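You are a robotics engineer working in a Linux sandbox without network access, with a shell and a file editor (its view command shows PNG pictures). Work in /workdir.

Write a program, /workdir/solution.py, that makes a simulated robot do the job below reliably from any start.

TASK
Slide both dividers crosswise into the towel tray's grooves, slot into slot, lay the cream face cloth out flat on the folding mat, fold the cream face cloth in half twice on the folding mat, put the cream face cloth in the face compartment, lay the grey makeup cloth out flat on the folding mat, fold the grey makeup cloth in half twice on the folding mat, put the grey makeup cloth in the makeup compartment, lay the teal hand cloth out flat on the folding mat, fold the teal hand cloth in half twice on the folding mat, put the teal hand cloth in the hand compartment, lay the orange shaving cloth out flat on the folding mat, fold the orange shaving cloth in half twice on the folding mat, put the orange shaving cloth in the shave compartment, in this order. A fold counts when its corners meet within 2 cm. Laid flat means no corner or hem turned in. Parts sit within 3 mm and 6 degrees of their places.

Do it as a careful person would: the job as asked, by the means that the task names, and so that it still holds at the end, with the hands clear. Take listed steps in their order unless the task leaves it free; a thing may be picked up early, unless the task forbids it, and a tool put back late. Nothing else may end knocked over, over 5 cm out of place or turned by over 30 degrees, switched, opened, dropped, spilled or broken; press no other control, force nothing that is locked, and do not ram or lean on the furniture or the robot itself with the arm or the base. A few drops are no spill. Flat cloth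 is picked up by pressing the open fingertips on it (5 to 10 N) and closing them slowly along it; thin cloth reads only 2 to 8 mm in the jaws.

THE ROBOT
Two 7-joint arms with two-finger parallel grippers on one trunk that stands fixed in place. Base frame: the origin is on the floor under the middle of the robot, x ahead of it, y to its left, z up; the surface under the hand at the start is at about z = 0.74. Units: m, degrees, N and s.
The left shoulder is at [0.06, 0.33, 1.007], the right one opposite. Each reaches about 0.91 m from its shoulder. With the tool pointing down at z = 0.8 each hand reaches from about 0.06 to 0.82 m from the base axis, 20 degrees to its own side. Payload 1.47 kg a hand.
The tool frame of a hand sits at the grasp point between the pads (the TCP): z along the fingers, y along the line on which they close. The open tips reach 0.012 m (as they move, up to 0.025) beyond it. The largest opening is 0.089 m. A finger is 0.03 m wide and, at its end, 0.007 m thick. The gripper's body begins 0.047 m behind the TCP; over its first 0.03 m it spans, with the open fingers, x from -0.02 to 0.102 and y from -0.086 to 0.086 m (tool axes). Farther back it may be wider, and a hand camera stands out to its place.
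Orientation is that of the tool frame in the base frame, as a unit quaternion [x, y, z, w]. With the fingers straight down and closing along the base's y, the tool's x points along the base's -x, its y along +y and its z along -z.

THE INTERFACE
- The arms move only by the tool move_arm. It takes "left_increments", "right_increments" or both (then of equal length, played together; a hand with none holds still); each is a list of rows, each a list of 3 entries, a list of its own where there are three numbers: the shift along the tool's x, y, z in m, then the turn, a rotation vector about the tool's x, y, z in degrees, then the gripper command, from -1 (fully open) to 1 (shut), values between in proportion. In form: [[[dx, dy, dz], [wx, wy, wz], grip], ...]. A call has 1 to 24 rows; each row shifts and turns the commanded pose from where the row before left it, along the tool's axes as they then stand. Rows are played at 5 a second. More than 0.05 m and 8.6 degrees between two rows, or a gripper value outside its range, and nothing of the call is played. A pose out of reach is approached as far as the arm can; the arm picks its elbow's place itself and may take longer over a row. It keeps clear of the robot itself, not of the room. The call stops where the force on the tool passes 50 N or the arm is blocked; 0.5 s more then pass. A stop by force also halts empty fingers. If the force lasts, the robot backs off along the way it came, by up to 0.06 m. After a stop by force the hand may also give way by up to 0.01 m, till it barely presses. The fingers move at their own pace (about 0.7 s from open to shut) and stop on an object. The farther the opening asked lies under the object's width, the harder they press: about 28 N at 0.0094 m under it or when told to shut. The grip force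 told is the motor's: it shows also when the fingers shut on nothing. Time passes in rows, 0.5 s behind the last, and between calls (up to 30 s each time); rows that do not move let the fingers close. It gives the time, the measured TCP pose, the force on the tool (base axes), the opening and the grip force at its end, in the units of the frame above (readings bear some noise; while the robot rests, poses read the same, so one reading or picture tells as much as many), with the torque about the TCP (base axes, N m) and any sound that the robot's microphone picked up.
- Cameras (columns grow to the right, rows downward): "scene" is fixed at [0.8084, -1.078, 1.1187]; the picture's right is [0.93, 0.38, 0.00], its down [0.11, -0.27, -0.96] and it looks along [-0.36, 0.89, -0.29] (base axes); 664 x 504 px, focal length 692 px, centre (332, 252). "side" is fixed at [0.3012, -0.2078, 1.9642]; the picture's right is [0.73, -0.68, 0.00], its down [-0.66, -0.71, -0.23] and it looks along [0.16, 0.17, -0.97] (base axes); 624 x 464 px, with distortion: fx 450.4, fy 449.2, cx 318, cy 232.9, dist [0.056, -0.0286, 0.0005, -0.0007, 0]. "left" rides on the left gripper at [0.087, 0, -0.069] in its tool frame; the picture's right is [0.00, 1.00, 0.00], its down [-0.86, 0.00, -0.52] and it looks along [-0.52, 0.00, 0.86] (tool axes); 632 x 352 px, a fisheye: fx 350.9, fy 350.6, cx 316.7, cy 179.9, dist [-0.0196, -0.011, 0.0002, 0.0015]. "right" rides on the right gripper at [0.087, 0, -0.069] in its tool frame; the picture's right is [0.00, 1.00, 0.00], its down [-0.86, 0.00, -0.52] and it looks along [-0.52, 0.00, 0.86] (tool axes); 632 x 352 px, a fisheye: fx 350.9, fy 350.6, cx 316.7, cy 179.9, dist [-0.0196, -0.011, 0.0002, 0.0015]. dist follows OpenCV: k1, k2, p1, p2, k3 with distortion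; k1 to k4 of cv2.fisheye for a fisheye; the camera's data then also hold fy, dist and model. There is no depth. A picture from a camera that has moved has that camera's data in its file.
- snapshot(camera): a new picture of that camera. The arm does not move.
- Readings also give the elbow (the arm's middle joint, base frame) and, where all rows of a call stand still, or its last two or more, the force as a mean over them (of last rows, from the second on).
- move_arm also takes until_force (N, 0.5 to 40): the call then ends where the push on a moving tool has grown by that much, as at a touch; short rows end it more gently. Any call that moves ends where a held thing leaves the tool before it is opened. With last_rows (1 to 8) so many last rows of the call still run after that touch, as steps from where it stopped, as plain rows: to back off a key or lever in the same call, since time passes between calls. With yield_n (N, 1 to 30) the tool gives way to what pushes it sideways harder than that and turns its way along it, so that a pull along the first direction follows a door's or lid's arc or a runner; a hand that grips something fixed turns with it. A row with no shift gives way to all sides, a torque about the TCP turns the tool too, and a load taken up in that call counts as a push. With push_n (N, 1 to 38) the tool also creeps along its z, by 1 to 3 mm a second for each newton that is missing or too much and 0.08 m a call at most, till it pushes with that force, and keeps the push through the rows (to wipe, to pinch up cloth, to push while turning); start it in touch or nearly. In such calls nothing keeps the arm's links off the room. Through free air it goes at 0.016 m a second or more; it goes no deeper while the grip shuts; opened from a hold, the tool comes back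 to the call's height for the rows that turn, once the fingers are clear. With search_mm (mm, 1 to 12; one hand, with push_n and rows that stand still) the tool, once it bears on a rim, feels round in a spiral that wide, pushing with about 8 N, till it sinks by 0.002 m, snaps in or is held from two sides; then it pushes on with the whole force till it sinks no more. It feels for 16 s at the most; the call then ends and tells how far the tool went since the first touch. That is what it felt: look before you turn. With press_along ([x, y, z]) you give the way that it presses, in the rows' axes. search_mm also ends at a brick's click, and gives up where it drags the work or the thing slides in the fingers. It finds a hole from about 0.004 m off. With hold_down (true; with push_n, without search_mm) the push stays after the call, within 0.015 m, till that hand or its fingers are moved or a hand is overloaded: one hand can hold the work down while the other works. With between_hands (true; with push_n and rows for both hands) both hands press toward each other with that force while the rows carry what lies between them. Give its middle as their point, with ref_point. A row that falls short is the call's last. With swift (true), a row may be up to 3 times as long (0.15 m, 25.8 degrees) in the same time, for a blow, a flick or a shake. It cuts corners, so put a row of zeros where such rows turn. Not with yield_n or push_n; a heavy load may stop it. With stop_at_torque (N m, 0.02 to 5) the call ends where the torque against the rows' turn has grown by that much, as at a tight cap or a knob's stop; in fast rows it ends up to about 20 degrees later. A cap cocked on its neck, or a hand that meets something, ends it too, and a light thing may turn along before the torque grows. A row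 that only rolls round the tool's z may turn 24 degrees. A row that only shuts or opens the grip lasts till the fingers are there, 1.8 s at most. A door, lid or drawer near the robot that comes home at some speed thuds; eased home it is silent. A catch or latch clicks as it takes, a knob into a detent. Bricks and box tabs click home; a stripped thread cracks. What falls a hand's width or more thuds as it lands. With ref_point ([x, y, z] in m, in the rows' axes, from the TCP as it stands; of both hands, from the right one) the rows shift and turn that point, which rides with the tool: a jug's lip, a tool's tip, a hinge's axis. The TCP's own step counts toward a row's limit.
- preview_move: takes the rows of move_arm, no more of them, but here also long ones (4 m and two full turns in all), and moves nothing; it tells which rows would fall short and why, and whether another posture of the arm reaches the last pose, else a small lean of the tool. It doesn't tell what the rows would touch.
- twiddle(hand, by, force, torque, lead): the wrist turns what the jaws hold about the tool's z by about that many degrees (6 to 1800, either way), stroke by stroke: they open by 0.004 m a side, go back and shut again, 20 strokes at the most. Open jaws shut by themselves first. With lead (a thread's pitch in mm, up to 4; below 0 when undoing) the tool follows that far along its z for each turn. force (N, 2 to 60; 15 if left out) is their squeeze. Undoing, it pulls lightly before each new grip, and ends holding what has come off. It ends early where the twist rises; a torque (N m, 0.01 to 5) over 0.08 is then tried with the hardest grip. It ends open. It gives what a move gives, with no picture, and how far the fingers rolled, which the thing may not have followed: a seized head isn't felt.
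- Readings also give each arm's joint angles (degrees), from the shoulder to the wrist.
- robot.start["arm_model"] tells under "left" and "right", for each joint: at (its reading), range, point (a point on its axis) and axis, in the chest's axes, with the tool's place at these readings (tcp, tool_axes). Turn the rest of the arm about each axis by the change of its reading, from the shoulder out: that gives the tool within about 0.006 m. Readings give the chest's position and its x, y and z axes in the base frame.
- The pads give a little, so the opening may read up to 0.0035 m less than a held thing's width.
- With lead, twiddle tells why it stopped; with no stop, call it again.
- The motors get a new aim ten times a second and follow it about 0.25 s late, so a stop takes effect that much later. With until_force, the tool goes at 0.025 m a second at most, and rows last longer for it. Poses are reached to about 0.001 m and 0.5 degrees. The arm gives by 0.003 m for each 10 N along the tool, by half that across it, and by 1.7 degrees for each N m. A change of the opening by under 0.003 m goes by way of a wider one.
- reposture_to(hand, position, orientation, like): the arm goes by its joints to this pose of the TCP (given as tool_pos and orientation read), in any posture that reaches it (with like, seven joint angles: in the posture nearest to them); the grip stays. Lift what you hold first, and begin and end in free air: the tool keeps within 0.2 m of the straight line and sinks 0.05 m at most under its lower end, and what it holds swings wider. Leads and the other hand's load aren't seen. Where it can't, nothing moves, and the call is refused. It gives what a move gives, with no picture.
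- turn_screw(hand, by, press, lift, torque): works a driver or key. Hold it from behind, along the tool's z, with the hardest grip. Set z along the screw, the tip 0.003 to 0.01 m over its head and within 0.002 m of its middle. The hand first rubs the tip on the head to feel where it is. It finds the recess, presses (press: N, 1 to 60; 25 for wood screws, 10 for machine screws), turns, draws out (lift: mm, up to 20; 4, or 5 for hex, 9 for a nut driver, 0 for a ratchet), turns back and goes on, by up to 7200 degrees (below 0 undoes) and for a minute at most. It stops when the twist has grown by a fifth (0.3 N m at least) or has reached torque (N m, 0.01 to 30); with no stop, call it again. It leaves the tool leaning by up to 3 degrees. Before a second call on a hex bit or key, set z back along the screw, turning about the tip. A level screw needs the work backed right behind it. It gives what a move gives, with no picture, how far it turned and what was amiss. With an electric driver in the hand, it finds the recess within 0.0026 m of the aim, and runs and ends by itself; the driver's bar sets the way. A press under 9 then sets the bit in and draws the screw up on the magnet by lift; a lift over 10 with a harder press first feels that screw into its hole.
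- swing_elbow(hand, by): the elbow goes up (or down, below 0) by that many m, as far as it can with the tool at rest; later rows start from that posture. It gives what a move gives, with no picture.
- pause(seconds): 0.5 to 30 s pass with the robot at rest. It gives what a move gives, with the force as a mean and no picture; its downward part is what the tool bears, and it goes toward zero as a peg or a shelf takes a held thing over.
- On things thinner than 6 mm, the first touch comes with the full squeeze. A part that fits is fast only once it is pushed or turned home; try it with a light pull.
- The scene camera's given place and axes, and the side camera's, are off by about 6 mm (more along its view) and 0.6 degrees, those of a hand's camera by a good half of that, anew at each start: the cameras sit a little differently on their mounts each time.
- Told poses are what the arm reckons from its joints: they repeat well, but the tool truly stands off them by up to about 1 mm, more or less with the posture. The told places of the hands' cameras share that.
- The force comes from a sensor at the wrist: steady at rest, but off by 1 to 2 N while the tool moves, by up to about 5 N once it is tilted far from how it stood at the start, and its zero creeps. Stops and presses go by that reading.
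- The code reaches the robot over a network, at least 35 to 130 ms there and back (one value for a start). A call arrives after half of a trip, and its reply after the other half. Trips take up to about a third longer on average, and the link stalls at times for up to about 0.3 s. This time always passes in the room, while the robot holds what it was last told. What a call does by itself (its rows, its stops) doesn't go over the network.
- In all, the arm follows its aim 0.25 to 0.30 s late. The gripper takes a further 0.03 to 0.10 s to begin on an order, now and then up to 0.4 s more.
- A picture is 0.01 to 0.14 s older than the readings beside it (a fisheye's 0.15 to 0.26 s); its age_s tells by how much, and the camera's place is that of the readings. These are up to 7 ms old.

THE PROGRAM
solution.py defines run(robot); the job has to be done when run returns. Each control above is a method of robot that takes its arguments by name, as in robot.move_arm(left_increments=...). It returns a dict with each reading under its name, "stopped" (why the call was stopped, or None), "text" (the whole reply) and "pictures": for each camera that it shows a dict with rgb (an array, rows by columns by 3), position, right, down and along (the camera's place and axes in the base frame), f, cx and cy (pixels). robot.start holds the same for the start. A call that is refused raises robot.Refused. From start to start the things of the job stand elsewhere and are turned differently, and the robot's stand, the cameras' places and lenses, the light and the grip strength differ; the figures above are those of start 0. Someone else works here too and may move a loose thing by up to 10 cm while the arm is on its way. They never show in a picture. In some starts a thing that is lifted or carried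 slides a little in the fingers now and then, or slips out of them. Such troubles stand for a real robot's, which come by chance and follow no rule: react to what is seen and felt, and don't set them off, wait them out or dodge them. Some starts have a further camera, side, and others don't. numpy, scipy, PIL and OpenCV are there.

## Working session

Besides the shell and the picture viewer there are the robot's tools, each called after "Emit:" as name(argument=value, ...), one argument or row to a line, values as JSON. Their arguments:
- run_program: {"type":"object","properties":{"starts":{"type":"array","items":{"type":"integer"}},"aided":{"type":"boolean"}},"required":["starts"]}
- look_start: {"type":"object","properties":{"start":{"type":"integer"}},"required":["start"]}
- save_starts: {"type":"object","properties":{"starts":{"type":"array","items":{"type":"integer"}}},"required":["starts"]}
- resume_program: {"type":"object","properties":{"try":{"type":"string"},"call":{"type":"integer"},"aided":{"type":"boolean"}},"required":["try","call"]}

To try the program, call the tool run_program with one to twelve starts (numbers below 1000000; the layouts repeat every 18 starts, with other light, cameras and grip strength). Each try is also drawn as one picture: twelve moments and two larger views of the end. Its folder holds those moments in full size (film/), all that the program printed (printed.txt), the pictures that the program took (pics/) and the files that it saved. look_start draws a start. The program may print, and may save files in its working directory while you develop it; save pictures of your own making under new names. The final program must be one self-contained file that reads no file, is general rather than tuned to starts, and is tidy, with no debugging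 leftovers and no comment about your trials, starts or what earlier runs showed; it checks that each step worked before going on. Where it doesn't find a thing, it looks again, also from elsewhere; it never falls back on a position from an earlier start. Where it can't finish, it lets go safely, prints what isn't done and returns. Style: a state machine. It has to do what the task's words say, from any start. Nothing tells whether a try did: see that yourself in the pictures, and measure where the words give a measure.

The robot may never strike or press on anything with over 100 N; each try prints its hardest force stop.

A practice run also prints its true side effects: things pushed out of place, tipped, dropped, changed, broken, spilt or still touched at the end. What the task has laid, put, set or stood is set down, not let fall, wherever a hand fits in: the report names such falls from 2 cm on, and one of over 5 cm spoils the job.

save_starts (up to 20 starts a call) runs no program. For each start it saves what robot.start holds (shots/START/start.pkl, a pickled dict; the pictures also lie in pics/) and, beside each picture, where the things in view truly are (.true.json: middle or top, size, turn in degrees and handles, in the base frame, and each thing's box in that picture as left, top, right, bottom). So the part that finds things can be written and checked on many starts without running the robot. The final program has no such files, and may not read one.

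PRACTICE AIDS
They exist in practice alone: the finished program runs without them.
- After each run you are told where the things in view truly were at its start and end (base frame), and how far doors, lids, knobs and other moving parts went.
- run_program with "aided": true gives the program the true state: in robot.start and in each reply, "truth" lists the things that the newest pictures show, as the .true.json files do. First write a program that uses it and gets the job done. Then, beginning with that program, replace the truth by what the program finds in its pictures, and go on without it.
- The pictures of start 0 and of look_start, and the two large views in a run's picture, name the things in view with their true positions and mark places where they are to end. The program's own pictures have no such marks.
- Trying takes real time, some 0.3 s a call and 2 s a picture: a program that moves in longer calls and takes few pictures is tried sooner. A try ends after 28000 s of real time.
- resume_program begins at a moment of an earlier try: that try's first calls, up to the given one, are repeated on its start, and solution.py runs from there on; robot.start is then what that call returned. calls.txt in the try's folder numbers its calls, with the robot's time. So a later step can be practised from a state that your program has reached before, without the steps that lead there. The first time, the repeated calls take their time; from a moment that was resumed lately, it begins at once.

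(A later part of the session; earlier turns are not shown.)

```bash
cd /workdir; cat src/a_head*; cat src/g_job*
```

```text
"""Fits the two dividers into the towel tray, then lays out, folds and stows the four cloths."""
import re
from collections import Counter
from contextlib import suppress
from enum import Enum, auto

import cv2
import numpy as np
from scipy import ndimage, optimize
from scipy.spatial.transform import Rotation

HANDS = ("left", "right")
SIDE = {"left": 1, "right": -1}
FULL_OPEN, ARM_LENGTH, FOLDED_LENGTH, HAND_LENGTH = 0.089, 0.711, 0.215, 0.272
TABLE_Z, MAT_Z, FLOOR_Z, RIM_Z, DIVIDER_Z = 0.740, 0.743, 0.745, 0.780, 0.789
CLEAR_Z = 0.85
CAMERA_FROM_TIPS = (0.087, 0.0, -0.081)
SLABS = {"mat": ((0.1495, 0.1845), MAT_Z), "tray": ((0.1865, 0.1765), RIM_Z)}
SURFACES = {"mat": ("mat",), "tray": ("tray", "wall")}
DIVIDERS = {"short": 0.334, "long": 0.354}
DIVIDER_HEIGHT, GRIP_DEPTH, SWAY = 0.045, 0.021, 0.003
GRIP_OFFSET = {"short": 0.0, "long": 0.025}
CLOTH_SIDE, CORNER_GAP, REFOLDS = 0.255, 0.0195, 6
COMPARTMENTS = {"cream": "face", "grey": "makeup", "teal": "hand", "orange": "shave"}

# Where a divider's leading end is dipped, try after try: ahead of its seat and to the left of it.
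DIP_OFFSETS = ((-0.0035, -0.0016), (-0.0045, -0.0036), (-0.0045, 0.0), (-0.0028, -0.0016), (-0.005, -0.005),
               (-0.006, -0.0016), (-0.003, 0.0018))

# For each fold: how deep the hem is taken, how far beyond the fingertips it lies once smoothed out,
# and how far to the side it is laid to make up for the shift of the upper layers in the next step.
HALF_DEPTH, HALF_OVERHANG, HALF_LEAD = 0.022, {"left": 0.006, "right": 0.010}, 0.0085
QUARTER_DEPTH, QUARTER_OVERHANG, QUARTER_LEAD = 0.0345, 0.0218, -0.0055
STOW_DEPTH, STOW_LEAN = 0.064, 27

# Colours relative to the table: log brightness, red over green, yellow over blue.
TONES = {
    "table": (-0.10, 0.00, 0.00), "mat": (-0.80, -0.11, -0.28), "tray": (-0.45, 0.22, 0.45),
    "cream": (-0.10, 0.03, 0.115), "grey": (-0.50, -0.025, -0.135), "teal": (-0.55, -0.67, -0.41),
    "orange": (-0.75, 0.55, 0.80), "wall": (-1.30, 0.37, 0.79), "divider": (-1.30, 0.19, 0.06),
}


class Trouble(Exception):
    """A step that cannot be completed."""


class Interrupted(Exception):
    """A move that ended early, as when a held thing slips out."""


def unit(v):
    v = np.asarray(v, float)
    return v / (np.linalg.norm(v) + 1e-12)


def heading(v):
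    return float(np.degrees(np.arctan2(v[1], v[0])))


def direction(degrees):
    return np.array([np.cos(np.radians(degrees)), np.sin(np.radians(degrees))])


def left_of(v):
    return np.array([-v[1], v[0]])


def wrap(degrees, period=360.0):
    return (degrees + period / 2) % period - period / 2


def distance(a, b):
    return float(np.linalg.norm(np.asarray(a) - np.asarray(b)))


def extent(points):
    """The largest distance between two of the points."""
    return max(distance(a, b) for a in points for b in points)


def meeting(a, way_a, b, way_b):
    """Where two lines, each given by a point and a direction, cross."""
    return a + way_a * ((b - a) @ left_of(way_b)) / (way_a @ left_of(way_b) + 1e-9)


def lifted(xy, z):
    return np.concatenate([xy, np.full(np.shape(xy)[:-1] + (1,), z)], -1)


def other(hand):
    return "right" if hand == "left" else "left"


# ---------------------------------------------------------------- the job

SURVEY_POSES = {hand: pose((0.5, 0.3 * side - 0.03), 1.17, 0, FULL_OPEN, (28, 0)) for hand, side in SIDE.items()}
LOOK_SHIFTS = ((0.0, 0.0), (-0.08, 0.15), (-0.08, -0.15), (0.08, 0.0))


class State(Enum):
    SURVEY = auto()
    TAKE_DIVIDER = auto()
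    INSERT_DIVIDER = auto()
    REGRIP_DIVIDER = auto()
    SEAT_DIVIDER = auto()
    FIND_CLOTH = auto()
    DRAW_OUT = auto()
    FISH_OUT = auto()
    CLEAR_MAT = auto()
    OPEN_UP = auto()
    INSPECT = auto()
    SPREAD = auto()
    SLIDE = auto()
    FOLD_ONCE = auto()
    CHECK_HALF = auto()
    FOLD_AGAIN = auto()
    CHECK_QUARTER = auto()
    STOW = auto()
    CHECK_STOWED = auto()
    UNFOLD = auto()
    RECOVER = auto()
    NEXT_ITEM = auto()
    REVIEW = auto()
    DONE = auto()


class Job:
    """The state machine: each state has a method of its name, which returns the next state."""

    def __init__(self, robot):
        self.robot = robot
        self.hands = Hands(robot)
        self.arms = self.hands.arms
        self.eyes = Eyes(robot, self.hands)
        self.todo = list(DIVIDERS) + list(COMPARTMENTS)
        self.visits, self.dips = Counter(), Counter()
        self.quarters, self.stands, self.places, self.gaps = {}, {}, {}, {}
        self.watched = self.watch_pose = self.mat_views = None
        self.cloth = self.pair = self.corners = self.frame = self.tops = self.handle = None
        self.spreads = self.slides = self.misses = 0

    @property
    def item(self):
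        return self.todo[0]

    @property
    def mat(self):
        return self.eyes.slabs["mat"]

    @property
    def tray(self):
        return self.eyes.slabs["tray"]

    def run(self):
        state = State.SURVEY
        try:
            while state is not State.DONE:
                state = self.step(state)
        except Trouble as reason:
            left = [f"the {item} divider" if item in DIVIDERS else f"the {item} cloth" for item in self.todo]
            print("Not done:", ", ".join(left) or "the last check", "-", reason)
        finally:
            self.withdraw()

    def step(self, state):
        key = state, len(self.todo)
        self.visits[key] += 1
        if self.visits[key] > {State.INSPECT: 80, State.SPREAD: 45}.get(state, 24):
            raise Trouble(f"no success at the step {state.name.lower()}")
        try:
            return getattr(self, state.name.lower())()
        except (Interrupted, self.robot.Refused):
            return state if state in (State.SURVEY, State.REVIEW) else State.RECOVER

    def tries(self, state):
        return self.visits[state, len(self.todo)]

    def next_item(self):
        self.todo.pop(0)
        if not self.todo:
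            return State.REVIEW
        return State.TAKE_DIVIDER if self.item in DIVIDERS else State.CLEAR_MAT

    def withdraw(self):
        """Sets down what is still held and takes the hands clear."""
        hands = self.hands
        holding = [hand for hand in HANDS if self.hands.holds(hand)]
        with suppress(Interrupted):
            if holding and self.item in DIVIDERS:
                self.stand_on_mat()
            elif holding:
                hands.move({hand: changed(hands.at[hand], z=MAT_Z + 0.03) for hand in holding}, until_force=8)
        hands.move({hand: changed(hands.at[hand], width=max(hands.at[hand][6], 0.025)) for hand in HANDS})
        hands.travel(**{hand: changed(hands.at[hand], z=max(hands.at[hand][2], 1.0)) for hand in HANDS})

    # ------------------------------------------------------------ looking

    def aside(self, hand):
        """Where a hand waits while the other one works on the mat."""
        return pose(self.mat.at(0.02, 0.42 * SIDE[hand]), 1.03, 60 * SIDE[hand], FULL_OPEN)

    def step_aside(self, hand):
        if not self.hands.arrived(hand, self.aside(hand)):
            self.hands.travel(**{hand: self.aside(hand)})

    def look_at_table(self, shift=(0.0, 0.0)):
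        return self.eyes.look(*HANDS, **{hand: shifted(SURVEY_POSES[hand], shift) for hand in HANDS})

    def look_at_mat(self, ahead=0.0, height=0.335):
        return self.eyes.look(*HANDS, **{hand: pose(self.mat.at(ahead, 0.125 * side), MAT_Z + height, 90 * side,
                                                    FULL_OPEN, (0, 8 * side)) for hand, side in SIDE.items()})

    def above_tray(self, az):
        return self.arms["right"].overhead(self.tray.centre + 0.02 * direction(az), 1.04, az, 25)

    def look_at_tray(self, az, **others):
        """Measures the tray from above with the right hand's camera, following it if it was moved."""
        width = 0 if self.hands.holds("right") else FULL_OPEN
        for _ in range(4):
            before = self.tray.centre
            view, = self.eyes.look("right", right=changed(self.above_tray(az), width=width), **others)
            if self.eyes.update("tray", [view]) and distance(before, self.tray.centre) < 0.02:
                return view
        raise Trouble("the tray isn't in sight")

    def beside_tray(self):
        """A pose from which the left hand's camera watches the tray."""
        return pose(self.tray.centre + (0, 0.30), 1.0, 90, FULL_OPEN, (0, -22))

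    def watch_tray(self):
        """The tray as the left hand's camera sees it, or None if it is far from its place."""
        misfit, seen = fit_slab(self.tray, "tray", [self.eyes.snap("left")])
        return seen if misfit < 0.012 and distance(seen.centre, self.tray.centre) < 0.018 else None

    def tray_stayed(self):
        before, now = self.watched, self.watch_tray()
        return before and now and distance(before.centre, now.centre) < 0.006 and abs(before.yaw - now.yaw) < 1.2

    def survey(self):
        for hand in sorted(HANDS, key=lambda h: SIDE[h] * self.hands.at[h][1]):
            self.hands.reposture(hand, SURVEY_POSES[hand])
        views = self.look_at_table(LOOK_SHIFTS[(self.tries(State.SURVEY) - 1) % len(LOOK_SHIFTS)])
        if not all(self.eyes.update(name, views, afresh=True) for name in SLABS):
            return State.SURVEY
        views += self.look_at_mat()
        views += self.eyes.look(*HANDS, left=self.arms["left"].overhead(self.mat.centre, 1.0, -80),
                                right=self.above_tray(-90))
        views += self.eyes.look("right", left=self.beside_tray(), right=self.above_tray(0))
        for az in (90, 150 + self.arms["right"].outward(self.tray.centre)):
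            views += self.eyes.look("right", right=self.above_tray(az))
        self.eyes.update("tray", views[-4:], afresh=True)
        self.eyes.calibrate(views)
        if any(fit_slab(slab, name, views)[0] > 0.003 for name, slab in self.eyes.slabs.items()):
            return State.SURVEY
        self.eyes.mark_table()
        self.quarters = read_labels(views[-3], self.tray)
        self.stands = dict.fromkeys(DIVIDERS, self.eyes.spot_dividers(views[:2]))
        self.note_cloths(views[:2])
        return State.TAKE_DIVIDER

    def note_cloths(self, views):
        grid = table_grid(0.76)
        rgb = composite(views, grid)
        for colour in COMPARTMENTS:
            blob = grid.blob(shows(rgb, colour) & (self.eyes.table.outside(grid.xy) < -0.01), 0.04)
            self.places[colour] = grid.xy[blob].mean(0) if blob.any() else None

    # ------------------------------------------------------------ dividers

    def groove_azimuth(self):
        """The hand's azimuth along the grooves of the divider whose turn it is."""
        return wrap(self.tray.yaw + 90 * (self.item == "short") + 35, 180) - 35

    def aim_at_tray(self):
        """Measures the tray with the hand turned as it will be for the divider, and begins to watch it."""
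        self.look_at_tray(self.groove_azimuth(), left=self.beside_tray())
        if distance(self.hands.at["left"][:2], self.beside_tray()[:2]) > 0.02:
            self.hands.travel(left=self.beside_tray())
        self.watched, self.watch_pose = self.watch_tray(), self.hands.at["left"]

    def take_divider(self):
        """Finds the divider near the place where it was last, or else searches the table, and lifts it by its middle."""
        def over_tray(edge):
            return self.tray.outside(edge.midline(1)).min() < 0

        def measures(edge, name):
            return abs(2 * edge.half[0] - DIVIDERS[name]) < 0.006 and not over_tray(edge)

        arm, (centre, yaw) = self.arms["right"], self.stands[self.item]
        shift = np.array(LOOK_SHIFTS[self.misses % len(LOOK_SHIFTS)])
        centre = centre + shift * (1, 0.4)
        self.aim_at_tray()
        for _ in range(3):
            if self.mat.local(centre)[1] > -0.3:
                self.step_aside("left")
            view, = self.eyes.look("right", right=arm.overhead(centre, 0.93, arm.azimuth(centre, yaw + 90, 180), 31))
            edges = [edge for edge in top_edges(view, centre) if self.stands_loose(edge)
                     and not any(measures(edge, name) for name in DIVIDERS if name != self.item)]
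            if not edges:
                break
            edge = min(edges, key=lambda e: abs(2 * e.half[0] - DIVIDERS[self.item]))
            if measures(edge, self.item) and abs(edge.local(view.place[:2])[1]) < 0.05:
                self.stands[self.item], self.misses = (edge.centre, edge.yaw), 0
                return State.INSERT_DIVIDER if self.lift_divider(edge.centre, edge.yaw) else State.TAKE_DIVIDER
            if edge.half[0] > 0.14 and distance(edge.centre, centre) < 0.02:
                # A divider that stands on the tray's rim is nearer to the camera and so looks too long.
                rise = (view.place[2] - DIVIDER_Z) * (1 - DIVIDERS[self.item] / 2 / edge.half[0]) * over_tray(edge)
                taken = self.lift_divider(edge.centre, edge.yaw, np.clip(rise, 0, RIM_Z - TABLE_Z))
                return State.REGRIP_DIVIDER if taken else State.TAKE_DIVIDER
            centre, yaw = edge.centre, edge.yaw
        self.misses += 1
        if self.misses % len(LOOK_SHIFTS) == 0:
            self.stands[self.item] = self.eyes.spot_dividers(self.look_at_table())
        return State.TAKE_DIVIDER

    def stands_loose(self, edge):
        """Whether a streak is neither one of the tray's walls nor a divider that already sits."""
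        points = edge.midline(0.5)
        seated = self.item == "long" and np.abs(self.tray.local(points)[:, 0]).max() < 0.015
        return not seated and np.abs(self.tray.outside(points)).max() > 0.015

    def lift_divider(self, centre, yaw, rise=0.0):
        arm, hands = self.arms["right"], self.hands
        az = wrap(yaw + 35, 180) - 35
        place = centre - GRIP_OFFSET[self.item] * direction(az)
        grip = pose(place, DIVIDER_Z + rise - GRIP_DEPTH, az, 0.019, arm.lean(place))
        hands.travel(right=backed(grip, 0.062))
        if not hands.move(dict(right=grip, step=0.005), until_force=5) and hands.at["right"][2] > grip[2] + 0.014:
            return False
        grip = hands.at["right"]
        hands.move(dict(right=changed(grip, width=0), rows=2))
        if not 0.002 < hands.width("right") < 0.009:
            hands.move(dict(right=grip))
            return False
        hands.carry(dict(right=backed(hands.at["right"], 0.03), step=0.015),
                    dict(right=changed(hands.at["right"], z=0.845), step=0.025))
        return True

    def insert_divider(self):
        """Wiggles one end into its groove, keeps it pushed against the wall, and wiggles the other end in."""
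        hands, half = self.hands, DIVIDERS[self.item] / 2
        ahead, aside = DIP_OFFSETS[self.dips[self.item] % len(DIP_OFFSETS)]

        def holding(farther, z, pitch, sway=0.0, **pace):
            """The leg that brings the divider's leading lower corner to this height, so much farther than it dips."""
            az = self.groove_azimuth()
< truncated lines 348-646 >
...hem + 0.018 * way * left_of(unit(after - before))
        self.note("hem", corner.tip, round(corner.angle), corner.on_length, corner.back_length, round(distance(corner.tip, held), 3))
        az = 90 * side + wrap(heading(place - held) - 90 * side)
        self.pinch(**{hand: pose(place, self.ground(place), self.within_wrist(hand, place, az), 0.045)})
        self.lay_down(distance(place, held) - 0.005, 0.23)
        return State.INSPECT

    def within_wrist(self, hand, place, az):
        """The azimuth, or its opposite where the wrist can't turn so far."""
        turn = az - self.arms[hand].outward(place)
        return az if abs(turn) < 165 else az - 180 * np.sign(turn)

    def measure_mat(self, *viewpoint):
        self.mat_views, before = self.look_at_mat(*viewpoint), self.mat.centre
        if self.eyes.update("mat", self.mat_views) and distance(before, self.mat.centre) > 0.02:
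            self.mat_views = self.look_at_mat(*viewpoint)

    def inspect(self):
        """Decides whether the cloth lies flat on the mat, can be spread by one edge, or has to be drawn out anew."""
        self.measure_mat()
        if not self.see_cloth(self.mat_views, self.mat.centre):
            return State.FIND_CLOTH
        if self.intruder(0.02):
            return State.CLEAR_MAT
        corners, stray = self.cloth.quadrangle()
        corners = np.roll(corners, -int(self.mat.local(corners).sum(1).argmax()), 0)
        sides = np.linalg.norm(corners - np.roll(corners, -1, 0), axis=1)
        yaw = heading(corners[0] - corners[2] + left_of(corners[3] - corners[1])) - 45
        self.note("rect", self.mat.local(corners).round(3).tolist(), sides.round(3), round(stray, 4), round(self.cloth.area, 4), yaw)
        self.corners = np.array([self.cloth.farthest(direction(yaw + turn)) + 0.002 * direction(yaw + 90 * np.sign(turn))
                                 for turn in (45, 135, -135, -45)])
        self.frame = Slab(self.corners[1], yaw, (0, 0), MAT_Z)
        placed = (self.mat.outside(self.corners) < (-0.009, -0.011, -0.004, -0.009)).all()
        if placed and stray < 0.0105 and np.abs(sides - CLOTH_SIDE).max() < 0.012:
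            return State.FOLD_ONCE
        if not placed and self.cloth.area > 0.975 * CLOTH_SIDE ** 2 and self.spreads >= 3 and self.slides < 2:
            return State.SLIDE
        self.pair = self.best_edge()
        doubled = self.spreads >= 2 and self.cloth.area < 0.75 * CLOTH_SIDE ** 2
        return State.SPREAD if self.pair and not doubled and self.misses < 2 else State.DRAW_OUT

    def best_edge(self):
        """The two corners, in counter-clockwise order, that most likely have one whole hem between them."""
        best, corners = (0.12, None), self.cloth.corners()
        for a in corners:
            for b in corners:
                hem, chord = self.cloth.stretch(a.index, b.index), distance(a.tip, b.tip)
                if 0.215 < chord < CLOTH_SIDE + 0.012 and len(hem) < 290:
                    worth = (np.sqrt((a.merit + 0.03) * (b.merit + 0.03)) * np.exp(-((chord - CLOTH_SIDE) / 0.035) ** 2)
                             * (1 - 0.8 * self.mat.local((a.tip + b.tip) / 2)[0]))
                    if worth > best[0] and min(self.tray.outside(a.tip), self.tray.outside(b.tip)) > 0.02:
                        best = worth, (a, b)
        self.note("edge", round(best[0], 2), best[1] and [c.tip for c in best[1]])
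        return best[1]

    def spread(self):
        """Takes two neighbouring corners and lays the cloth down flat."""
        (a, b), inset = self.pair, 0.028
        self.spreads, self.slides = self.spreads + 1, 0
        grips = [(a.tip + inset * a.on + 0.012 * left_of(a.on), -a.on),
                 (b.tip + inset * b.back - 0.012 * left_of(b.back), -b.back)]
        grips = dict(zip(HANDS, sorted(grips, key=lambda grip: -grip[0][1])))
        poses = {}
        for hand, (place, outward) in grips.items():
            az = self.within_wrist(hand, place, 90 * SIDE[hand] + wrap(heading(outward) - 90 * SIDE[hand]))
            poses[hand] = pose(place, self.ground(place), az, 0.032, self.arms[hand].lean(place))
        self.pinch(**poses)
        self.lay_down(max(distance(grips["left"][0], grips["right"][0]), CLOTH_SIDE - 0.008 - 2 * inset), 0.238)
        return State.INSPECT

    def slide(self):
        """Moves the flat cloth to the middle of the mat under the spread fingertips of both hands."""
        lying = self.mat.placed(*self.corners.mean(0), self.frame.yaw)
        leading = np.copysign(0.055, lying.local(self.mat.centre)[0])
        first, last = ({hand: pose(frame.at(leading, 0.095 * side), MAT_Z + 0.008, frame.yaw + 90 * side, 0.08)
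                        for hand, side in SIDE.items()} for frame in (lying, self.mat))
        self.slides += 1
        if self.hands.travel(**first):
            self.hands.move(dict(first, rows=4), dict(last, rows=4, step=0.006), last, push_n=3)
        return State.INSPECT

    # ------------------------------------------------------------ folding and stowing

    def fold_over(self, ends, layers):
        """Carries the held hem over in an arch to the given places, lets it go there and smooths it out."""
        first = {hand: self.hands.at[hand] for hand in ends}
        ways = {hand: ends[hand] - first[hand][:2] for hand in ends}
        way = np.mean(list(ways.values()), 0)
        top = 0.425 * np.linalg.norm(way)
        self.hands.carry(*[dict({hand: shifted(p, ways[hand] * share, z, lean=p[4:6] * (1 - share))
                                 for hand, p in first.items()}, step=0.025)
                           for share, z in ((0.4, top), (0.6, top), (1.0, 0.004 * layers))])
        self.note("held")
        self.let_go(ends, unit(way), 0.045, 0.0)
        self.note("free")
        self.smooth({hand: end - 0.05 * unit(way) for hand, end in ends.items()}, unit(way), layers)

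    def smooth(self, pins, outward, layers, stroke=0.07, clearance=0.0045):
        """Pins the layers with one fingertip, so that they can't shift, and strokes the hem flat with the other."""
        def opening(width, z=0.0, **pace):
            lean = outward * np.degrees(np.arcsin(clearance / (width + 0.007)))
            return dict({hand: pose(pin + outward * width / 2, MAT_Z + 0.0029 * layers + clearance / 2 + z,
                                    self.hands.at[hand][3], width, lean) for hand, pin in pins.items()}, **pace)

        self.hands.move(opening(0.01, 0.05, rows=2), opening(0.01, 0.015, rows=2), opening(0.01, rows=2), opening(0.01),
                        *map(opening, np.linspace(0.01, stroke, 8)), opening(stroke, rows=2),
                        opening(stroke, 0.015), opening(stroke, 0.06))

    def see_folded(self, size, z):
        """Looks closely at the folded cloth; tells whether its outline fills the place that the fold should leave."""
        self.measure_mat(-0.135, 0.19)
        self.see_cloth(self.mat_views, self.mat.centre, 0.2, z)
        if not self.cloth:
            return False
        local = self.frame.local(self.cloth.points)
        misfit = np.r_[local.min(0), local.max(0)] - (0, -size[1], size[0], 0)
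        self.note("box", misfit, self.cloth.area)
        return np.abs(misfit).max() < 0.035

    def fold_once(self):
        """Both hands bring the far corners onto the near ones.

        They end a little to the left, since the second fold will shift the two layers against each other."""
        far_left, near_left, near_right, far_right = self.corners
        ahead, left = self.frame.axes
        edges, ends = {}, {}
        for hand, far, near in (("left", far_left, near_left), ("right", far_right, near_right)):
            inset = -0.035 * SIDE[hand] * left
            edges[hand] = self.cloth.border(far + inset, ahead), self.frame.yaw + 90 * SIDE[hand]
            ends[hand] = self.cloth.border(near + inset, -ahead) + HALF_OVERHANG[hand] * ahead + HALF_LEAD * left
        if not self.scoop(edges, -ahead, HALF_DEPTH, 0.003, 0.002):
            return State.INSPECT
        self.fold_over(ends, 2)
        self.note("f1")
        return State.CHECK_HALF

    def check_half(self):
        """Measures how far the upper corners lie from the lower ones."""
        ahead, left = self.frame.axes
        if not self.see_folded((CLOTH_SIDE / 2, CLOTH_SIDE), MAT_Z + 0.005):
            return State.FIND_CLOTH
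        self.tops = [top_corner(view, self.cloth.farthest(side * left - ahead), (ahead, -side * left), MAT_Z + 0.011)
                     for view, side in zip(self.mat_views, SIDE.values())]
        if any(top is None for top in self.tops):
            return State.DRAW_OUT
        gaps = (self.tops - self.corners[1:3]) @ self.frame.axes.T
        self.note("gaps", gaps.round(4).tolist())
        self.handle = "left", self.tops[0], MAT_Z + 0.006
        return self.judged(np.linalg.norm(gaps, axis=1).max(), State.FOLD_AGAIN)

    def judged(self, gap, onward):
        """The next state for a fold whose corners lie this far apart."""
        self.gaps[self.item] = gap
        return onward if gap < CORNER_GAP or self.tries(State.UNFOLD) >= REFOLDS else State.UNFOLD

    def fold_again(self):
        """The right hand brings the right end, both layers, onto the left end."""
        far_left, near_left, near_right, far_right = self.corners
        skew = (self.tops[0] - near_left - self.tops[1] + near_right) @ self.frame.axes[0]
        edge = near_right + 0.06 * unit(far_right - near_right)
        goal = near_left + (0.06 + skew / 2 + QUARTER_LEAD) * unit(far_left - near_left)
        way = unit(goal - edge)
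        if not self.scoop({"right": (edge, heading(way) - 90)}, way, QUARTER_DEPTH, 0.007, 0.005):
            return State.CHECK_HALF
        self.fold_over({"right": goal - QUARTER_OVERHANG * way}, 4)
        self.note("f2")
        return State.CHECK_QUARTER

    def check_quarter(self):
        """Measures how far apart the four corners lie; the two covered ones are known from before."""
        near_left, (ahead, left) = self.corners[1], self.frame.axes
        if not self.see_folded((CLOTH_SIDE / 2, CLOTH_SIDE / 2), MAT_Z + 0.014):
            return State.FIND_CLOTH
        tips = self.cloth.tips(self.frame.yaw)
        top = top_corner(self.mat_views[0], tips[0], (ahead, -left), MAT_Z + 0.023)
        if top is None:
            return State.DRAW_OUT
        self.handle = "left", top, MAT_Z + 0.018
        self.note("packet", self.frame.local([self.tops[0], top, *tips]).round(4).tolist(), extent([near_left, self.tops[0], top, *tips]))
        return self.judged(extent([near_left, self.tops[0], top, *tips]), State.STOW)

    def unfold(self):
        """Takes a cloth whose corners don't meet by its top layer, to lay it out anew."""
        hand, corner, z = self.handle
        inward = direction(self.mat.yaw - 45)
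        return self.pull(hand, pose(corner + 0.04 * inward, z, self.mat.yaw + 90, 0.04), inward)

    def compartment(self, colour):
        middle = self.tray.at(self.quarters[COMPARTMENTS[colour]] * (self.tray.half / 2 - 0.0028))
        return Slab(middle, self.tray.yaw, self.tray.half / 2 - 0.006, FLOOR_Z)

    def stow(self):
        """Takes the folded cloth by all its layers and trails it in over the far wall, which keeps the layers taut."""
        def over(way, z, lean=0.0, **pace):
            return dict(right=pose(place + way * direction(yaw), FLOOR_Z + z, yaw + 87, 0, -lean * direction(yaw)), **pace)

        hands, ahead = self.hands, self.frame.axes[0]
        self.look_at_tray(60, left=self.aside("left"))
        edge = self.cloth.border(self.frame.at(0, -0.06), -ahead)
        if distance(edge, self.arms["left"].shoulder) < 0.27:
            hands.reposture("left", self.aside("left"), swing=48)  # turns the left shoulder away from the right wrist
        depth = STOW_DEPTH + np.clip(-self.frame.local(edge)[0], 0.001, 0.009)
        if not self.scoop({"right": (edge, self.frame.yaw + 90)}, ahead, depth, 0.0095, 0.0122):
            return State.CHECK_QUARTER
        held, yaw = hands.at["right"], wrap(self.tray.yaw, 90)
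        place = Slab(self.compartment(self.item).centre, yaw, (0, 0), 0).at(self.frame.local(held[:2]) + (-0.057, 0.055))
        hands.carry(*[dict(right=shifted(held, way * ahead, z), step=0.025)
                      for way, z in ((0.014, 0.036), (0.06, 0.09), (0.06, 0.17))], over(0.125, 0.17, step=0.04))
        self.note("hang")
        hands.carry(*[over(*stage, step=0.02)
                      for stage in ((0.125, 0.10), (0.05, 0.07), (0.02, 0.05, STOW_LEAN / 2), (0, 0.026, STOW_LEAN))])
        self.note("held")
        self.let_go(["right"], -direction(yaw), 0.055, 0.0)
        self.note("laid")
        return State.CHECK_STOWED

    def lies_inside(self, colour, view):
        """The outline of a cloth that lies wholly within its compartment, or None."""
        room = self.compartment(colour)
        cloth = self.eyes.cloth(colour, [view], room.centre, 0.16, RIM_Z - 0.005)
        self.note("inside", cloth and (room.outside(cloth.points).max(), cloth.area))
        return cloth if cloth and room.outside(cloth.points).max() < 0.004 and cloth.area > 0.012 else None

    def check_stowed(self):
        """Sees that the cloth lies in its compartment and that its corners still meet."""
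        self.cloth, yaw = self.lies_inside(self.item, self.look_at_tray(60)), wrap(self.tray.yaw, 90)
        self.places[self.item] = self.compartment(self.item).centre
        if not self.cloth:
            return State.FIND_CLOTH
        corner = self.cloth.farthest(direction(yaw + 135))
        view, = self.eyes.look("right", right=camera_pose(corner + 0.015 * direction(yaw + 135), FLOOR_Z + 0.24, 90, 14))
        near = self.eyes.cloth(self.item, [view], corner, 0.14, FLOOR_Z + 0.012)
        tips = (near or self.cloth).steps(yaw)
        top = top_corner(view, tips[0], (direction(yaw), direction(yaw - 90)), FLOOR_Z + 0.022)
        self.handle = "right", corner if top is None else top, FLOOR_Z + 0.018
        seen = Slab(self.handle[1], yaw, (0, 0), 0).local(tips)
        covered = (seen[:, 0].min(), -0.002), (0, seen[:, 1].max())
        self.note("tray", top is not None and (tips - top).round(4).tolist(), extent([(0, 0), *seen, *covered]))
        return self.judged(extent([(0, 0), *seen, *covered]), State.NEXT_ITEM)

    def review(self):
        """Looks over the filled tray and tells what is amiss."""
        view = self.look_at_tray(0)
        faults = [f"the {colour} cloth isn't inside its compartment" for colour in COMPARTMENTS
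                  if not self.lies_inside(colour, view)]
        faults += [f"the {colour} cloth's corners lie {1000 * gap:.0f} mm apart" for colour, gap in self.gaps.items()
                   if gap >= CORNER_GAP]
        print("Not done: " + "; ".join(faults) if faults else "Done: the dividers sit and the four cloths are stowed.")
        return State.DONE


def run(robot):
    Job(robot).run()
```

```bash
cd /workdir; sed -n 250,420p src/g_job.py
```

```text
        def holding(farther, z, pitch, sway=0.0, **pace):
            """The leg that brings the divider's leading lower corner to this height, so much farther than it dips."""
            az = self.groove_azimuth()
            corner = self.tray.centre + (half + ahead + farther) * direction(az) + (aside + sway) * direction(az + 90)
            p = pose(corner, z, az, 0, -pitch * direction(az))
            p[:3] -= rotation_of(p).apply([half + GRIP_OFFSET[self.item], 0, DIVIDER_HEIGHT - GRIP_DEPTH])
            return dict(right=p, **pace)

        def wiggle(first, last, swings):
            return [holding(*stage, SWAY * np.sin(k * np.pi / 4), step=0.005)
                    for k, stage in enumerate(np.linspace(first, last, 8 * swings + 1))]

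        hover, dipped = holding(0, RIM_Z + 0.02, 5), RIM_Z - 0.014
        hands.carry(dict(right=changed(hands.at["right"], xy=hover["right"])), hover, dict(hover, left=self.watch_pose))
        if not self.tray_stayed():
            self.aim_at_tray()
            return State.INSERT_DIVIDER
        hands.resync("right", 0)
        self.dips[self.item] += 1
        free = hands.torque("right")
        entered = hands.move(hover, *wiggle((0, RIM_Z, 5), (0, dipped, 5), 2), until_force=7)
        torque = hands.torque("right") - free
        self.note("dip", entered, torque)
        if not entered or torque[:2] @ direction(self.groove_azimuth() + 90) < -0.14:
            return State.REGRIP_DIVIDER
        for push in (0.009, 0.006, 0.003):  # less far where the tray can't give way
            if hands.move(holding(push - 0.004, dipped, 4, step=0.002),
                          *wiggle((push - 0.0025, dipped, 2.5), (push, dipped, 0), 2), until_force=12):
                break
        self.note("level", hands.force("right"), hands.torque("right") - free)
        hands.move(holding(push - 0.0005, FLOOR_Z - 0.002, 0, step=0.005), until_force=8)
        height = hands.position("right")[2] + GRIP_DEPTH - DIVIDER_Z
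        self.note("down", height, hands.force("right"))
        if height > 0.014 and hands.holds("right"):
            return State.REGRIP_DIVIDER
        hands.move(dict(right=changed(hands.at["right"], width=0.02)))
        return State.SEAT_DIVIDER

    def regrip_divider(self):
        """Stands the divider on the mat, which sets it level again, so that it can be taken anew."""
        if not self.hands.holds("right"):
            raise Interrupted
        self.stand_on_mat()
        return State.TAKE_DIVIDER

    def stand_on_mat(self):
        hands, place = self.hands, self.mat.at(0.03, 0.03)
        hands.carry(dict(right=changed(hands.at["right"], z=0.845), step=0.015))
        self.step_aside("left")
        az = self.mat.yaw - 90
        over = pose(place - GRIP_OFFSET[self.item] * direction(az), 0.845, az, 0)
        hands.carry(dict(right=changed(over, xy=hands.at["right"])), dict(right=over),
                    dict(right=changed(over, z=0.81), step=0.025))
        hands.move(dict(right=changed(over, z=MAT_Z + 0.005), step=0.005), until_force=8)
        loose = shifted(hands.at["right"], z=0.003, width=0.009)
        hands.move(dict(right=loose, rows=4), dict(right=changed(loose, width=0.019), rows=2),
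                   dict(right=shifted(loose, z=0.06, width=0.019), step=0.02))
        self.stands[self.item] = place, az

    def note(self, *what):
        pass

    def seat_divider(self):
        """Presses the divider home near both ends, which also measures its height, and looks at it."""
        hands, az = self.hands, self.groove_azimuth()
        middle, heights = hands.at["right"][:2] + GRIP_OFFSET[self.item] * direction(az), []
        for side in (1, -1):
            over = pose(middle + 0.11 * side * direction(az), DIVIDER_Z + 0.035, az, 0)
            hands.move(dict(right=changed(hands.at["right"], z=over[2]), step=0.02), dict(right=over, rows=3))
            hands.move(dict(right=changed(over, z=DIVIDER_Z + 0.014), step=0.005),
                       dict(right=changed(over, z=DIVIDER_Z - 0.008), step=0.002), until_force=6)
            heights.append(hands.position("right")[2] - DIVIDER_Z)
        self.note("seat", np.round(heights, 4))
        view = self.look_at_tray(0)
        if np.abs(heights).max() < 0.004 and self.divider_sits(self.item, view):
            return State.NEXT_ITEM
        self.stands[self.item] = middle, az
        return State.REGRIP_DIVIDER if max(heights) > -0.004 and self.lift_divider(middle, az) else State.TAKE_DIVIDER

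    def divider_sits(self, name, view):
        """Whether the divider's top edge, less yellow than the tray, runs along the tray's middle line."""
        strip = Grid(self.tray.centre, (0.15, 0.02), DIVIDER_Z, yaw=self.tray.yaw + 90 * (name == "short"))
        halves = np.array([np.nanmedian(half, 0) for half in np.array_split(tones(view.sample(strip.points))[..., 2], 2)])
        dips = ndimage.uniform_filter1d(np.percentile(halves, 70, axis=1)[:, None] - halves, 5)
        self.note("sits", dips.max(1), dips.argmax(1) - 20)
        return dips.max(1).min() > 0.09 and np.abs(dips.argmax(1) - 20).max() <= 4

    # ------------------------------------------------------------ gripping cloth

    def pinch(self, **poses):
        """Presses the open fingertips on the cloth and closes them along it; after a miss they begin farther apart."""
        hands = self.hands
        start = {hand: backed(changed(p, width=p[6] + 0.008 * min(self.misses, 2)), 0.010) for hand, p in poses.items()}
        shut = {hand: changed(p, width=0) for hand, p in start.items()}
        twisted = {hand: changed(p, az=p[3] + 1.5) for hand, p in shut.items()}
        closing = dict(start, rows=3), dict(twisted, rows=5), dict(shut, rows=3)
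        pressed = hands.travel(**start) and hands.move(*closing, push_n=7)
        self.note("pinch", *[hands.width(hand) for hand in poses])
        self.misses = 0 if pressed and all(map(hands.holds, poses)) else self.misses + 1
        if self.misses:
            raise Interrupted

    def scoop(self, edges, inward, depth, thickness, least):
        """Takes all layers at an edge: one fingertip presses on them while the other closes in from the mat.

        edges maps each hand to its place on the edge and its azimuth. Jaws that hold less than the least width
        have missed a layer and let go again. Returns whether the cloth is held."""
        def closing(share, **pace):
            leg = {}
            for hand, (edge, az) in edges.items():
                width = (depth + np.clip(-0.006 - self.mat.outside(edge), -0.003, 0.006)) * share
                gap = max(width, 1.7 * thickness)
                leg[hand] = pose(edge + inward * (depth - gap / 2), MAT_Z + thickness / 2 + 0.004, az, width,
                                 inward * np.degrees(np.arcsin(thickness / (gap + 0.007))))
            return dict(leg, **pace)

        hands = self.hands
        if not hands.travel(**{hand: self.aside(hand) for hand in HANDS} | closing(1)):
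            return False
        hands.move(closing(1, rows=4), *map(closing, np.linspace(0.88, 0, 8)), closing(0, rows=3), push_n=7)
        self.note("scoop", *[hands.width(hand) for hand in edges])
        held = all(hands.holds(h) and hands.width(h) > least and np.linalg.norm(hands.force(h)[:2]) < 20 for h in edges)
        if not held:
            self.let_go(edges, -inward, depth + 0.01, 0.0)
        return held

    def let_go(self, holding, outward, width=0.02, sweep=0.035):
        """Opens, and strokes outward with the inner finger, which turns the held hem out."""
        at = {hand: shifted(self.hands.at[hand], (width - 0.02) / 2 * outward, width=width) for hand in holding}
        self.hands.move(dict({h: shifted(p, z=0.004) for h, p in at.items()}, rows=3),
                        dict({h: shifted(p, sweep * outward, 0.008) for h, p in at.items()}, step=0.01),
                        dict({h: shifted(p, 1.15 * sweep * outward, 0.06) for h, p in at.items()}, step=0.03))

    def lay_down(self, span, length):
        """Lifts the cloth by both hands till it hangs free, and draws it down across the mat, away from the robot."""
        hands, mat = self.hands, self.mat
        first = dict(hands.at)
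        line = first["left"][:2] - first["right"][:2]
        turn = wrap(mat.yaw + 90 - heading(line))
        begin = mat.local((first["left"][:2] + first["right"][:2]) / 2)

        def both(middle, height, share=1.0, **pace):
            reach = direction(heading(line) + turn * share) * np.interp(share, (0, 1), (np.linalg.norm(line), span)) / 2
            places = {hand: mat.at(middle) + side * reach for hand, side in SIDE.items()}
            return dict({hand: pose(xy, MAT_Z + height, first[hand][3] + turn * share, 0, first[hand][4:6] * (1 - share))
                         for hand, xy in places.items()}, **pace)

        hands.carry(*[both(begin + ((-0.05, 0) - begin) * s, 0.22 * s, s * s) for s in (0.2, 0.4, 0.6, 0.8, 1.0)],
                    both((-0.19, 0), 0.27), both((-0.19, 0), 0.27))
        end = length - 0.135
        hands.carry(both((end - 0.035, 0), 0.06, step=0.035), both((end, 0), 0.012, step=0.025))
        self.let_go(HANDS, mat.axes[0])

    def recover(self):
        """Sets down on the mat whatever is still held after a broken-off move."""
        holding = [hand for hand in HANDS if self.hands.holds(hand)]
        if self.item in DIVIDERS:
            if holding:
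                return State.REGRIP_DIVIDER
            self.stands[self.item] = self.hands.at["right"][:2], self.hands.at["right"][3]
            return State.TAKE_DIVIDER
        hands = self.hands
        raised = [hand for hand in holding if hands.at[hand][2] > MAT_Z + 0.04]
        if len(raised) == 2:
            self.lay_down(distance(hands.at["left"][:2], hands.at["right"][:2]), 0.23)
            return State.INSPECT
        if raised:
            self.step_aside(other(raised[0]))
            self.trail(raised[0], hands.at[raised[0]][3])
            return State.OPEN_UP
```

```bash
cd /workdir; sed -n 420,560p src/g_job.py
```

```text
            return State.OPEN_UP
        shut = [hand for hand in HANDS if hands.at[hand][6] == 0] or HANDS
        self.places[self.item] = np.mean([hands.at[hand][:2] for hand in shut], 0)
        self.let_go(shut, np.zeros(2), width=0.05)
        return State.INSPECT if self.mat.outside(self.places[self.item]) < 0.02 else State.FIND_CLOTH

    # ------------------------------------------------------------ laying out

    def intruder(self, depth):
        """The colour and outline of another cloth that reaches so deep onto the mat, or None."""
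        for colour in self.todo[1:] if self.tries(State.CLEAR_MAT) < 12 else ():
            cloth = self.eyes.cloth(colour, self.mat_views, self.mat.centre)
            if cloth and self.mat.outside(cloth.points).min() < -depth:
                return colour, cloth
        return None

    def clear_mat(self):
        """Lifts the tip of another cloth off the mat, over its far or its left edge."""
        self.measure_mat()
        intruder = self.intruder(0.007 if self.tries(State.CLEAR_MAT) < 3 else 0.016)
        if not intruder:
            return State.FIND_CLOTH
        colour, cloth = intruder
        tip, (x, y) = cloth.points[self.mat.outside(cloth.points).argmin()], self.mat.local(cloth.centre)
        axis, hand = int(y - 0.035 > x), "left" if self.mat.local(tip)[1] > -0.05 else "right"
        way = self.mat.axes[axis] * (self.mat.half[axis] + 0.02 - self.mat.local(tip)[axis])
        near = cloth.points[np.linalg.norm(cloth.points - tip, axis=1) < 0.05].mean(0)
        place = tip + 0.03 * unit(near - tip)
        self.step_aside(other(hand))
        with suppress(Interrupted):
            self.pinch(**{hand: pose(place, MAT_Z, self.arms[hand].azimuth(place, heading(way), 180), 0.04)})
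            held = self.hands.at[hand]
            self.hands.move({hand: shifted(held, way / 2, np.linalg.norm(way) / 2), "step": 0.02},
                            {hand: shifted(held, way, 0.015), "step": 0.02})
        self.let_go([hand], np.zeros(2), width=0.04)
        self.places[colour] = cloth.centre + way / 2
        return State.CLEAR_MAT

    def find_cloth(self):
        """Looks down on the cloth where it was last seen, or else searches the table for it."""
        for shift in LOOK_SHIFTS:
            for height in (0.98, 1.02, 1.08):
                place = self.places[self.item]
                if place is None:
                    break
                hand = "left" if self.mat.local(place)[1] > 0 else "right"
                views = self.eyes.look(hand, **{hand: self.arms[hand].overhead(place, height),
                                                other(hand): self.aside(other(hand))})
                if self.see_cloth(views, place):
                    return State.DRAW_OUT
            self.note_cloths(self.look_at_table(shift))
        raise Trouble(f"the {self.item} cloth isn't in sight")

    def see_cloth(self, views, place, *window):
        """Notes the cloth's outline and place; tells whether all that lies on the table is in sight."""
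        self.cloth = self.eyes.cloth(self.item, views, place, *window)
        self.places[self.item] = self.cloth and self.cloth.centre
        return bool(self.cloth) and (self.eyes.table.outside(self.cloth.cut.reshape(-1, 2)) < -0.002).sum() < 60

    def draw_out(self):
        """Picks the cloth up by its plainest corner and trails it over the mat."""
        def worth(choice):
            corner, hand = choice
            lean = np.linalg.norm(self.arms[hand].lean(corner.tip))
            return (corner.merit - 0.012 * lean - (lean > 32) - (self.tray.outside(corner.tip) < 0.035)
                    - 0.003 * np.linalg.norm(self.trail_poses(hand, 0)[0][4:6])
                    + 0.02 * SIDE[hand] * np.sign(self.mat.local(corner.tip)[1]))

        if self.tray.outside(self.cloth.centre) < 0:
            return State.FISH_OUT
        corners = self.cloth.corners() or [Corner(self.cloth.points, self.cloth.points[:, 0].argmax())]
        choices = sorted(((c, hand) for c in corners for hand in HANDS), key=worth, reverse=True)[:3]
        corner, hand = choices[self.misses // 2 % len(choices)]
        arm, place = self.arms[hand], corner.tip + 0.036 * corner.inward
        lean = arm.lean(place)
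        az = arm.outward(place) if np.linalg.norm(lean) > 4 else arm.azimuth(place, heading(corner.inward), 180)
        self.note("corner", hand, corner.tip, round(corner.merit, 2), lean)
        return self.pull(hand, pose(place, self.ground(place), az, 0.05, lean), corner.inward)

    def fish_out(self):
        """Feels for a cloth that lies askew in the tray, where it is farthest from the walls, and takes it out."""
        inner = self.cloth.centre + 0.6 * (self.cloth.points - self.cloth.centre)
        room = np.minimum(np.abs(self.tray.outside(inner)), np.abs(self.tray.local(inner)).min(1))
        over = pose(inner[room.argmax()], CLEAR_Z, self.tray.yaw + 90 * (self.tries(State.FISH_OUT) % 2), 0.04)
        self.hands.travel(right=over)
        self.hands.move(dict(right=changed(over, z=FLOOR_Z), step=0.005), until_force=4)
        return self.pull("right", self.hands.at["right"], unit(self.cloth.centre - over[:2]))

    def pull(self, hand, grip, inward):
        """Pinches the cloth near a corner, lifts it till it hangs free, and trails it over the mat."""
        arm, centre, az = self.arms[hand], self.cloth.centre, grip[3]
        self.step_aside(other(hand))
        self.pinch(**{hand: grip})
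        way = (((grip[:2] + centre) / 2, 0.95), (centre + 0.4 * (self.mat.centre - centre), 1.12))
        if self.tray.outside(centre) < 0.05:
            way = (way[0], (centre, 1.15), (self.mat.at(0, -0.14), 1.15))
        self.hands.carry(*[{hand: pose(xy, z, az, 0, arm.lean(xy, z))} for xy, z in way])
        self.trail(hand, az + self.mat.yaw - 90 * SIDE[hand] - heading(inward))
        return State.OPEN_UP

    def ground(self, xy):
        return MAT_Z if self.mat.outside(xy) < 0.01 else TABLE_Z

    def trail_poses(self, hand, az):
        arm = self.arms[hand]
        way = [(self.mat.at(0.0, 0.04 + SIDE[hand] * y), MAT_Z + z)
               for y, z in ((-0.18, 0.375), (0.08, 0.06), (0.195, 0.03))]
        az = arm.outward(way[1][0]) + np.clip(wrap(az - arm.outward(way[1][0])), -135, 135)
        return [pose(xy, z, az, 0, arm.lean(xy, z)) for xy, z in way]

    def trail(self, hand, az):
        """Draws the hanging cloth down along the mat toward the hand's own side; its lowest corner trails behind."""
        first, *rest = self.trail_poses(hand, az)
        self.hands.carry({hand: first}, swift=True)
        self.hands.carry(*[{hand: p, "step": 0.04} for p in rest])
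        self.places[self.item], self.spreads = self.mat.at(0, 0.04), 0

    def open_up(self):
        """The free hand takes the hem near the trailing corner; laid down by both, the cloth shows a whole edge."""
        holder = next(hand for hand in HANDS if self.hands.at[hand][6] == 0)
        hand, held = other(holder), self.hands.at[holder][:2]
        side = SIDE[hand]
        views = self.eyes.look(hand, **{hand: pose(held + 0.35 * side * self.mat.axes[1], 0.98, 90 * side, FULL_OPEN,
                                                   (0, 8 * side))})
        self.see_cloth(views, self.mat.centre)
        corners = [c for c in self.cloth.corners() if distance(c.tip, held) > 0.24] if self.cloth else []
        if not corners:
            self.let_go([holder], -side * self.mat.axes[1], sweep=0.01)
            return State.INSPECT
        corner = max(corners, key=lambda c: distance(c.tip, held) + 0.03 * c.merit)
        way = 1 if corner.on_length > corner.back_length else -1
        before, hem, after = np.take(self.cloth.points, corner.index + way * np.array([60, 72, 84]), 0, mode="wrap")
        place = hem + 0.018 * way * left_of(unit(after - before))
        self.note("hem", corner.tip, round(corner.angle), corner.on_length, corner.back_length, round(distance(corner.tip, held), 3))
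        az = 90 * side + wrap(heading(place - held) - 90 * side)
        self.pinch(**{hand: pose(place, self.ground(place), self.within_wrist(hand, place, az), 0.045)})
        self.lay_down(distance(place, held) - 0.005, 0.23)
        return State.INSPECT

    def within_wrist(self, hand, place, az):
        """The azimuth, or its opposite where the wrist can't turn so far."""
```

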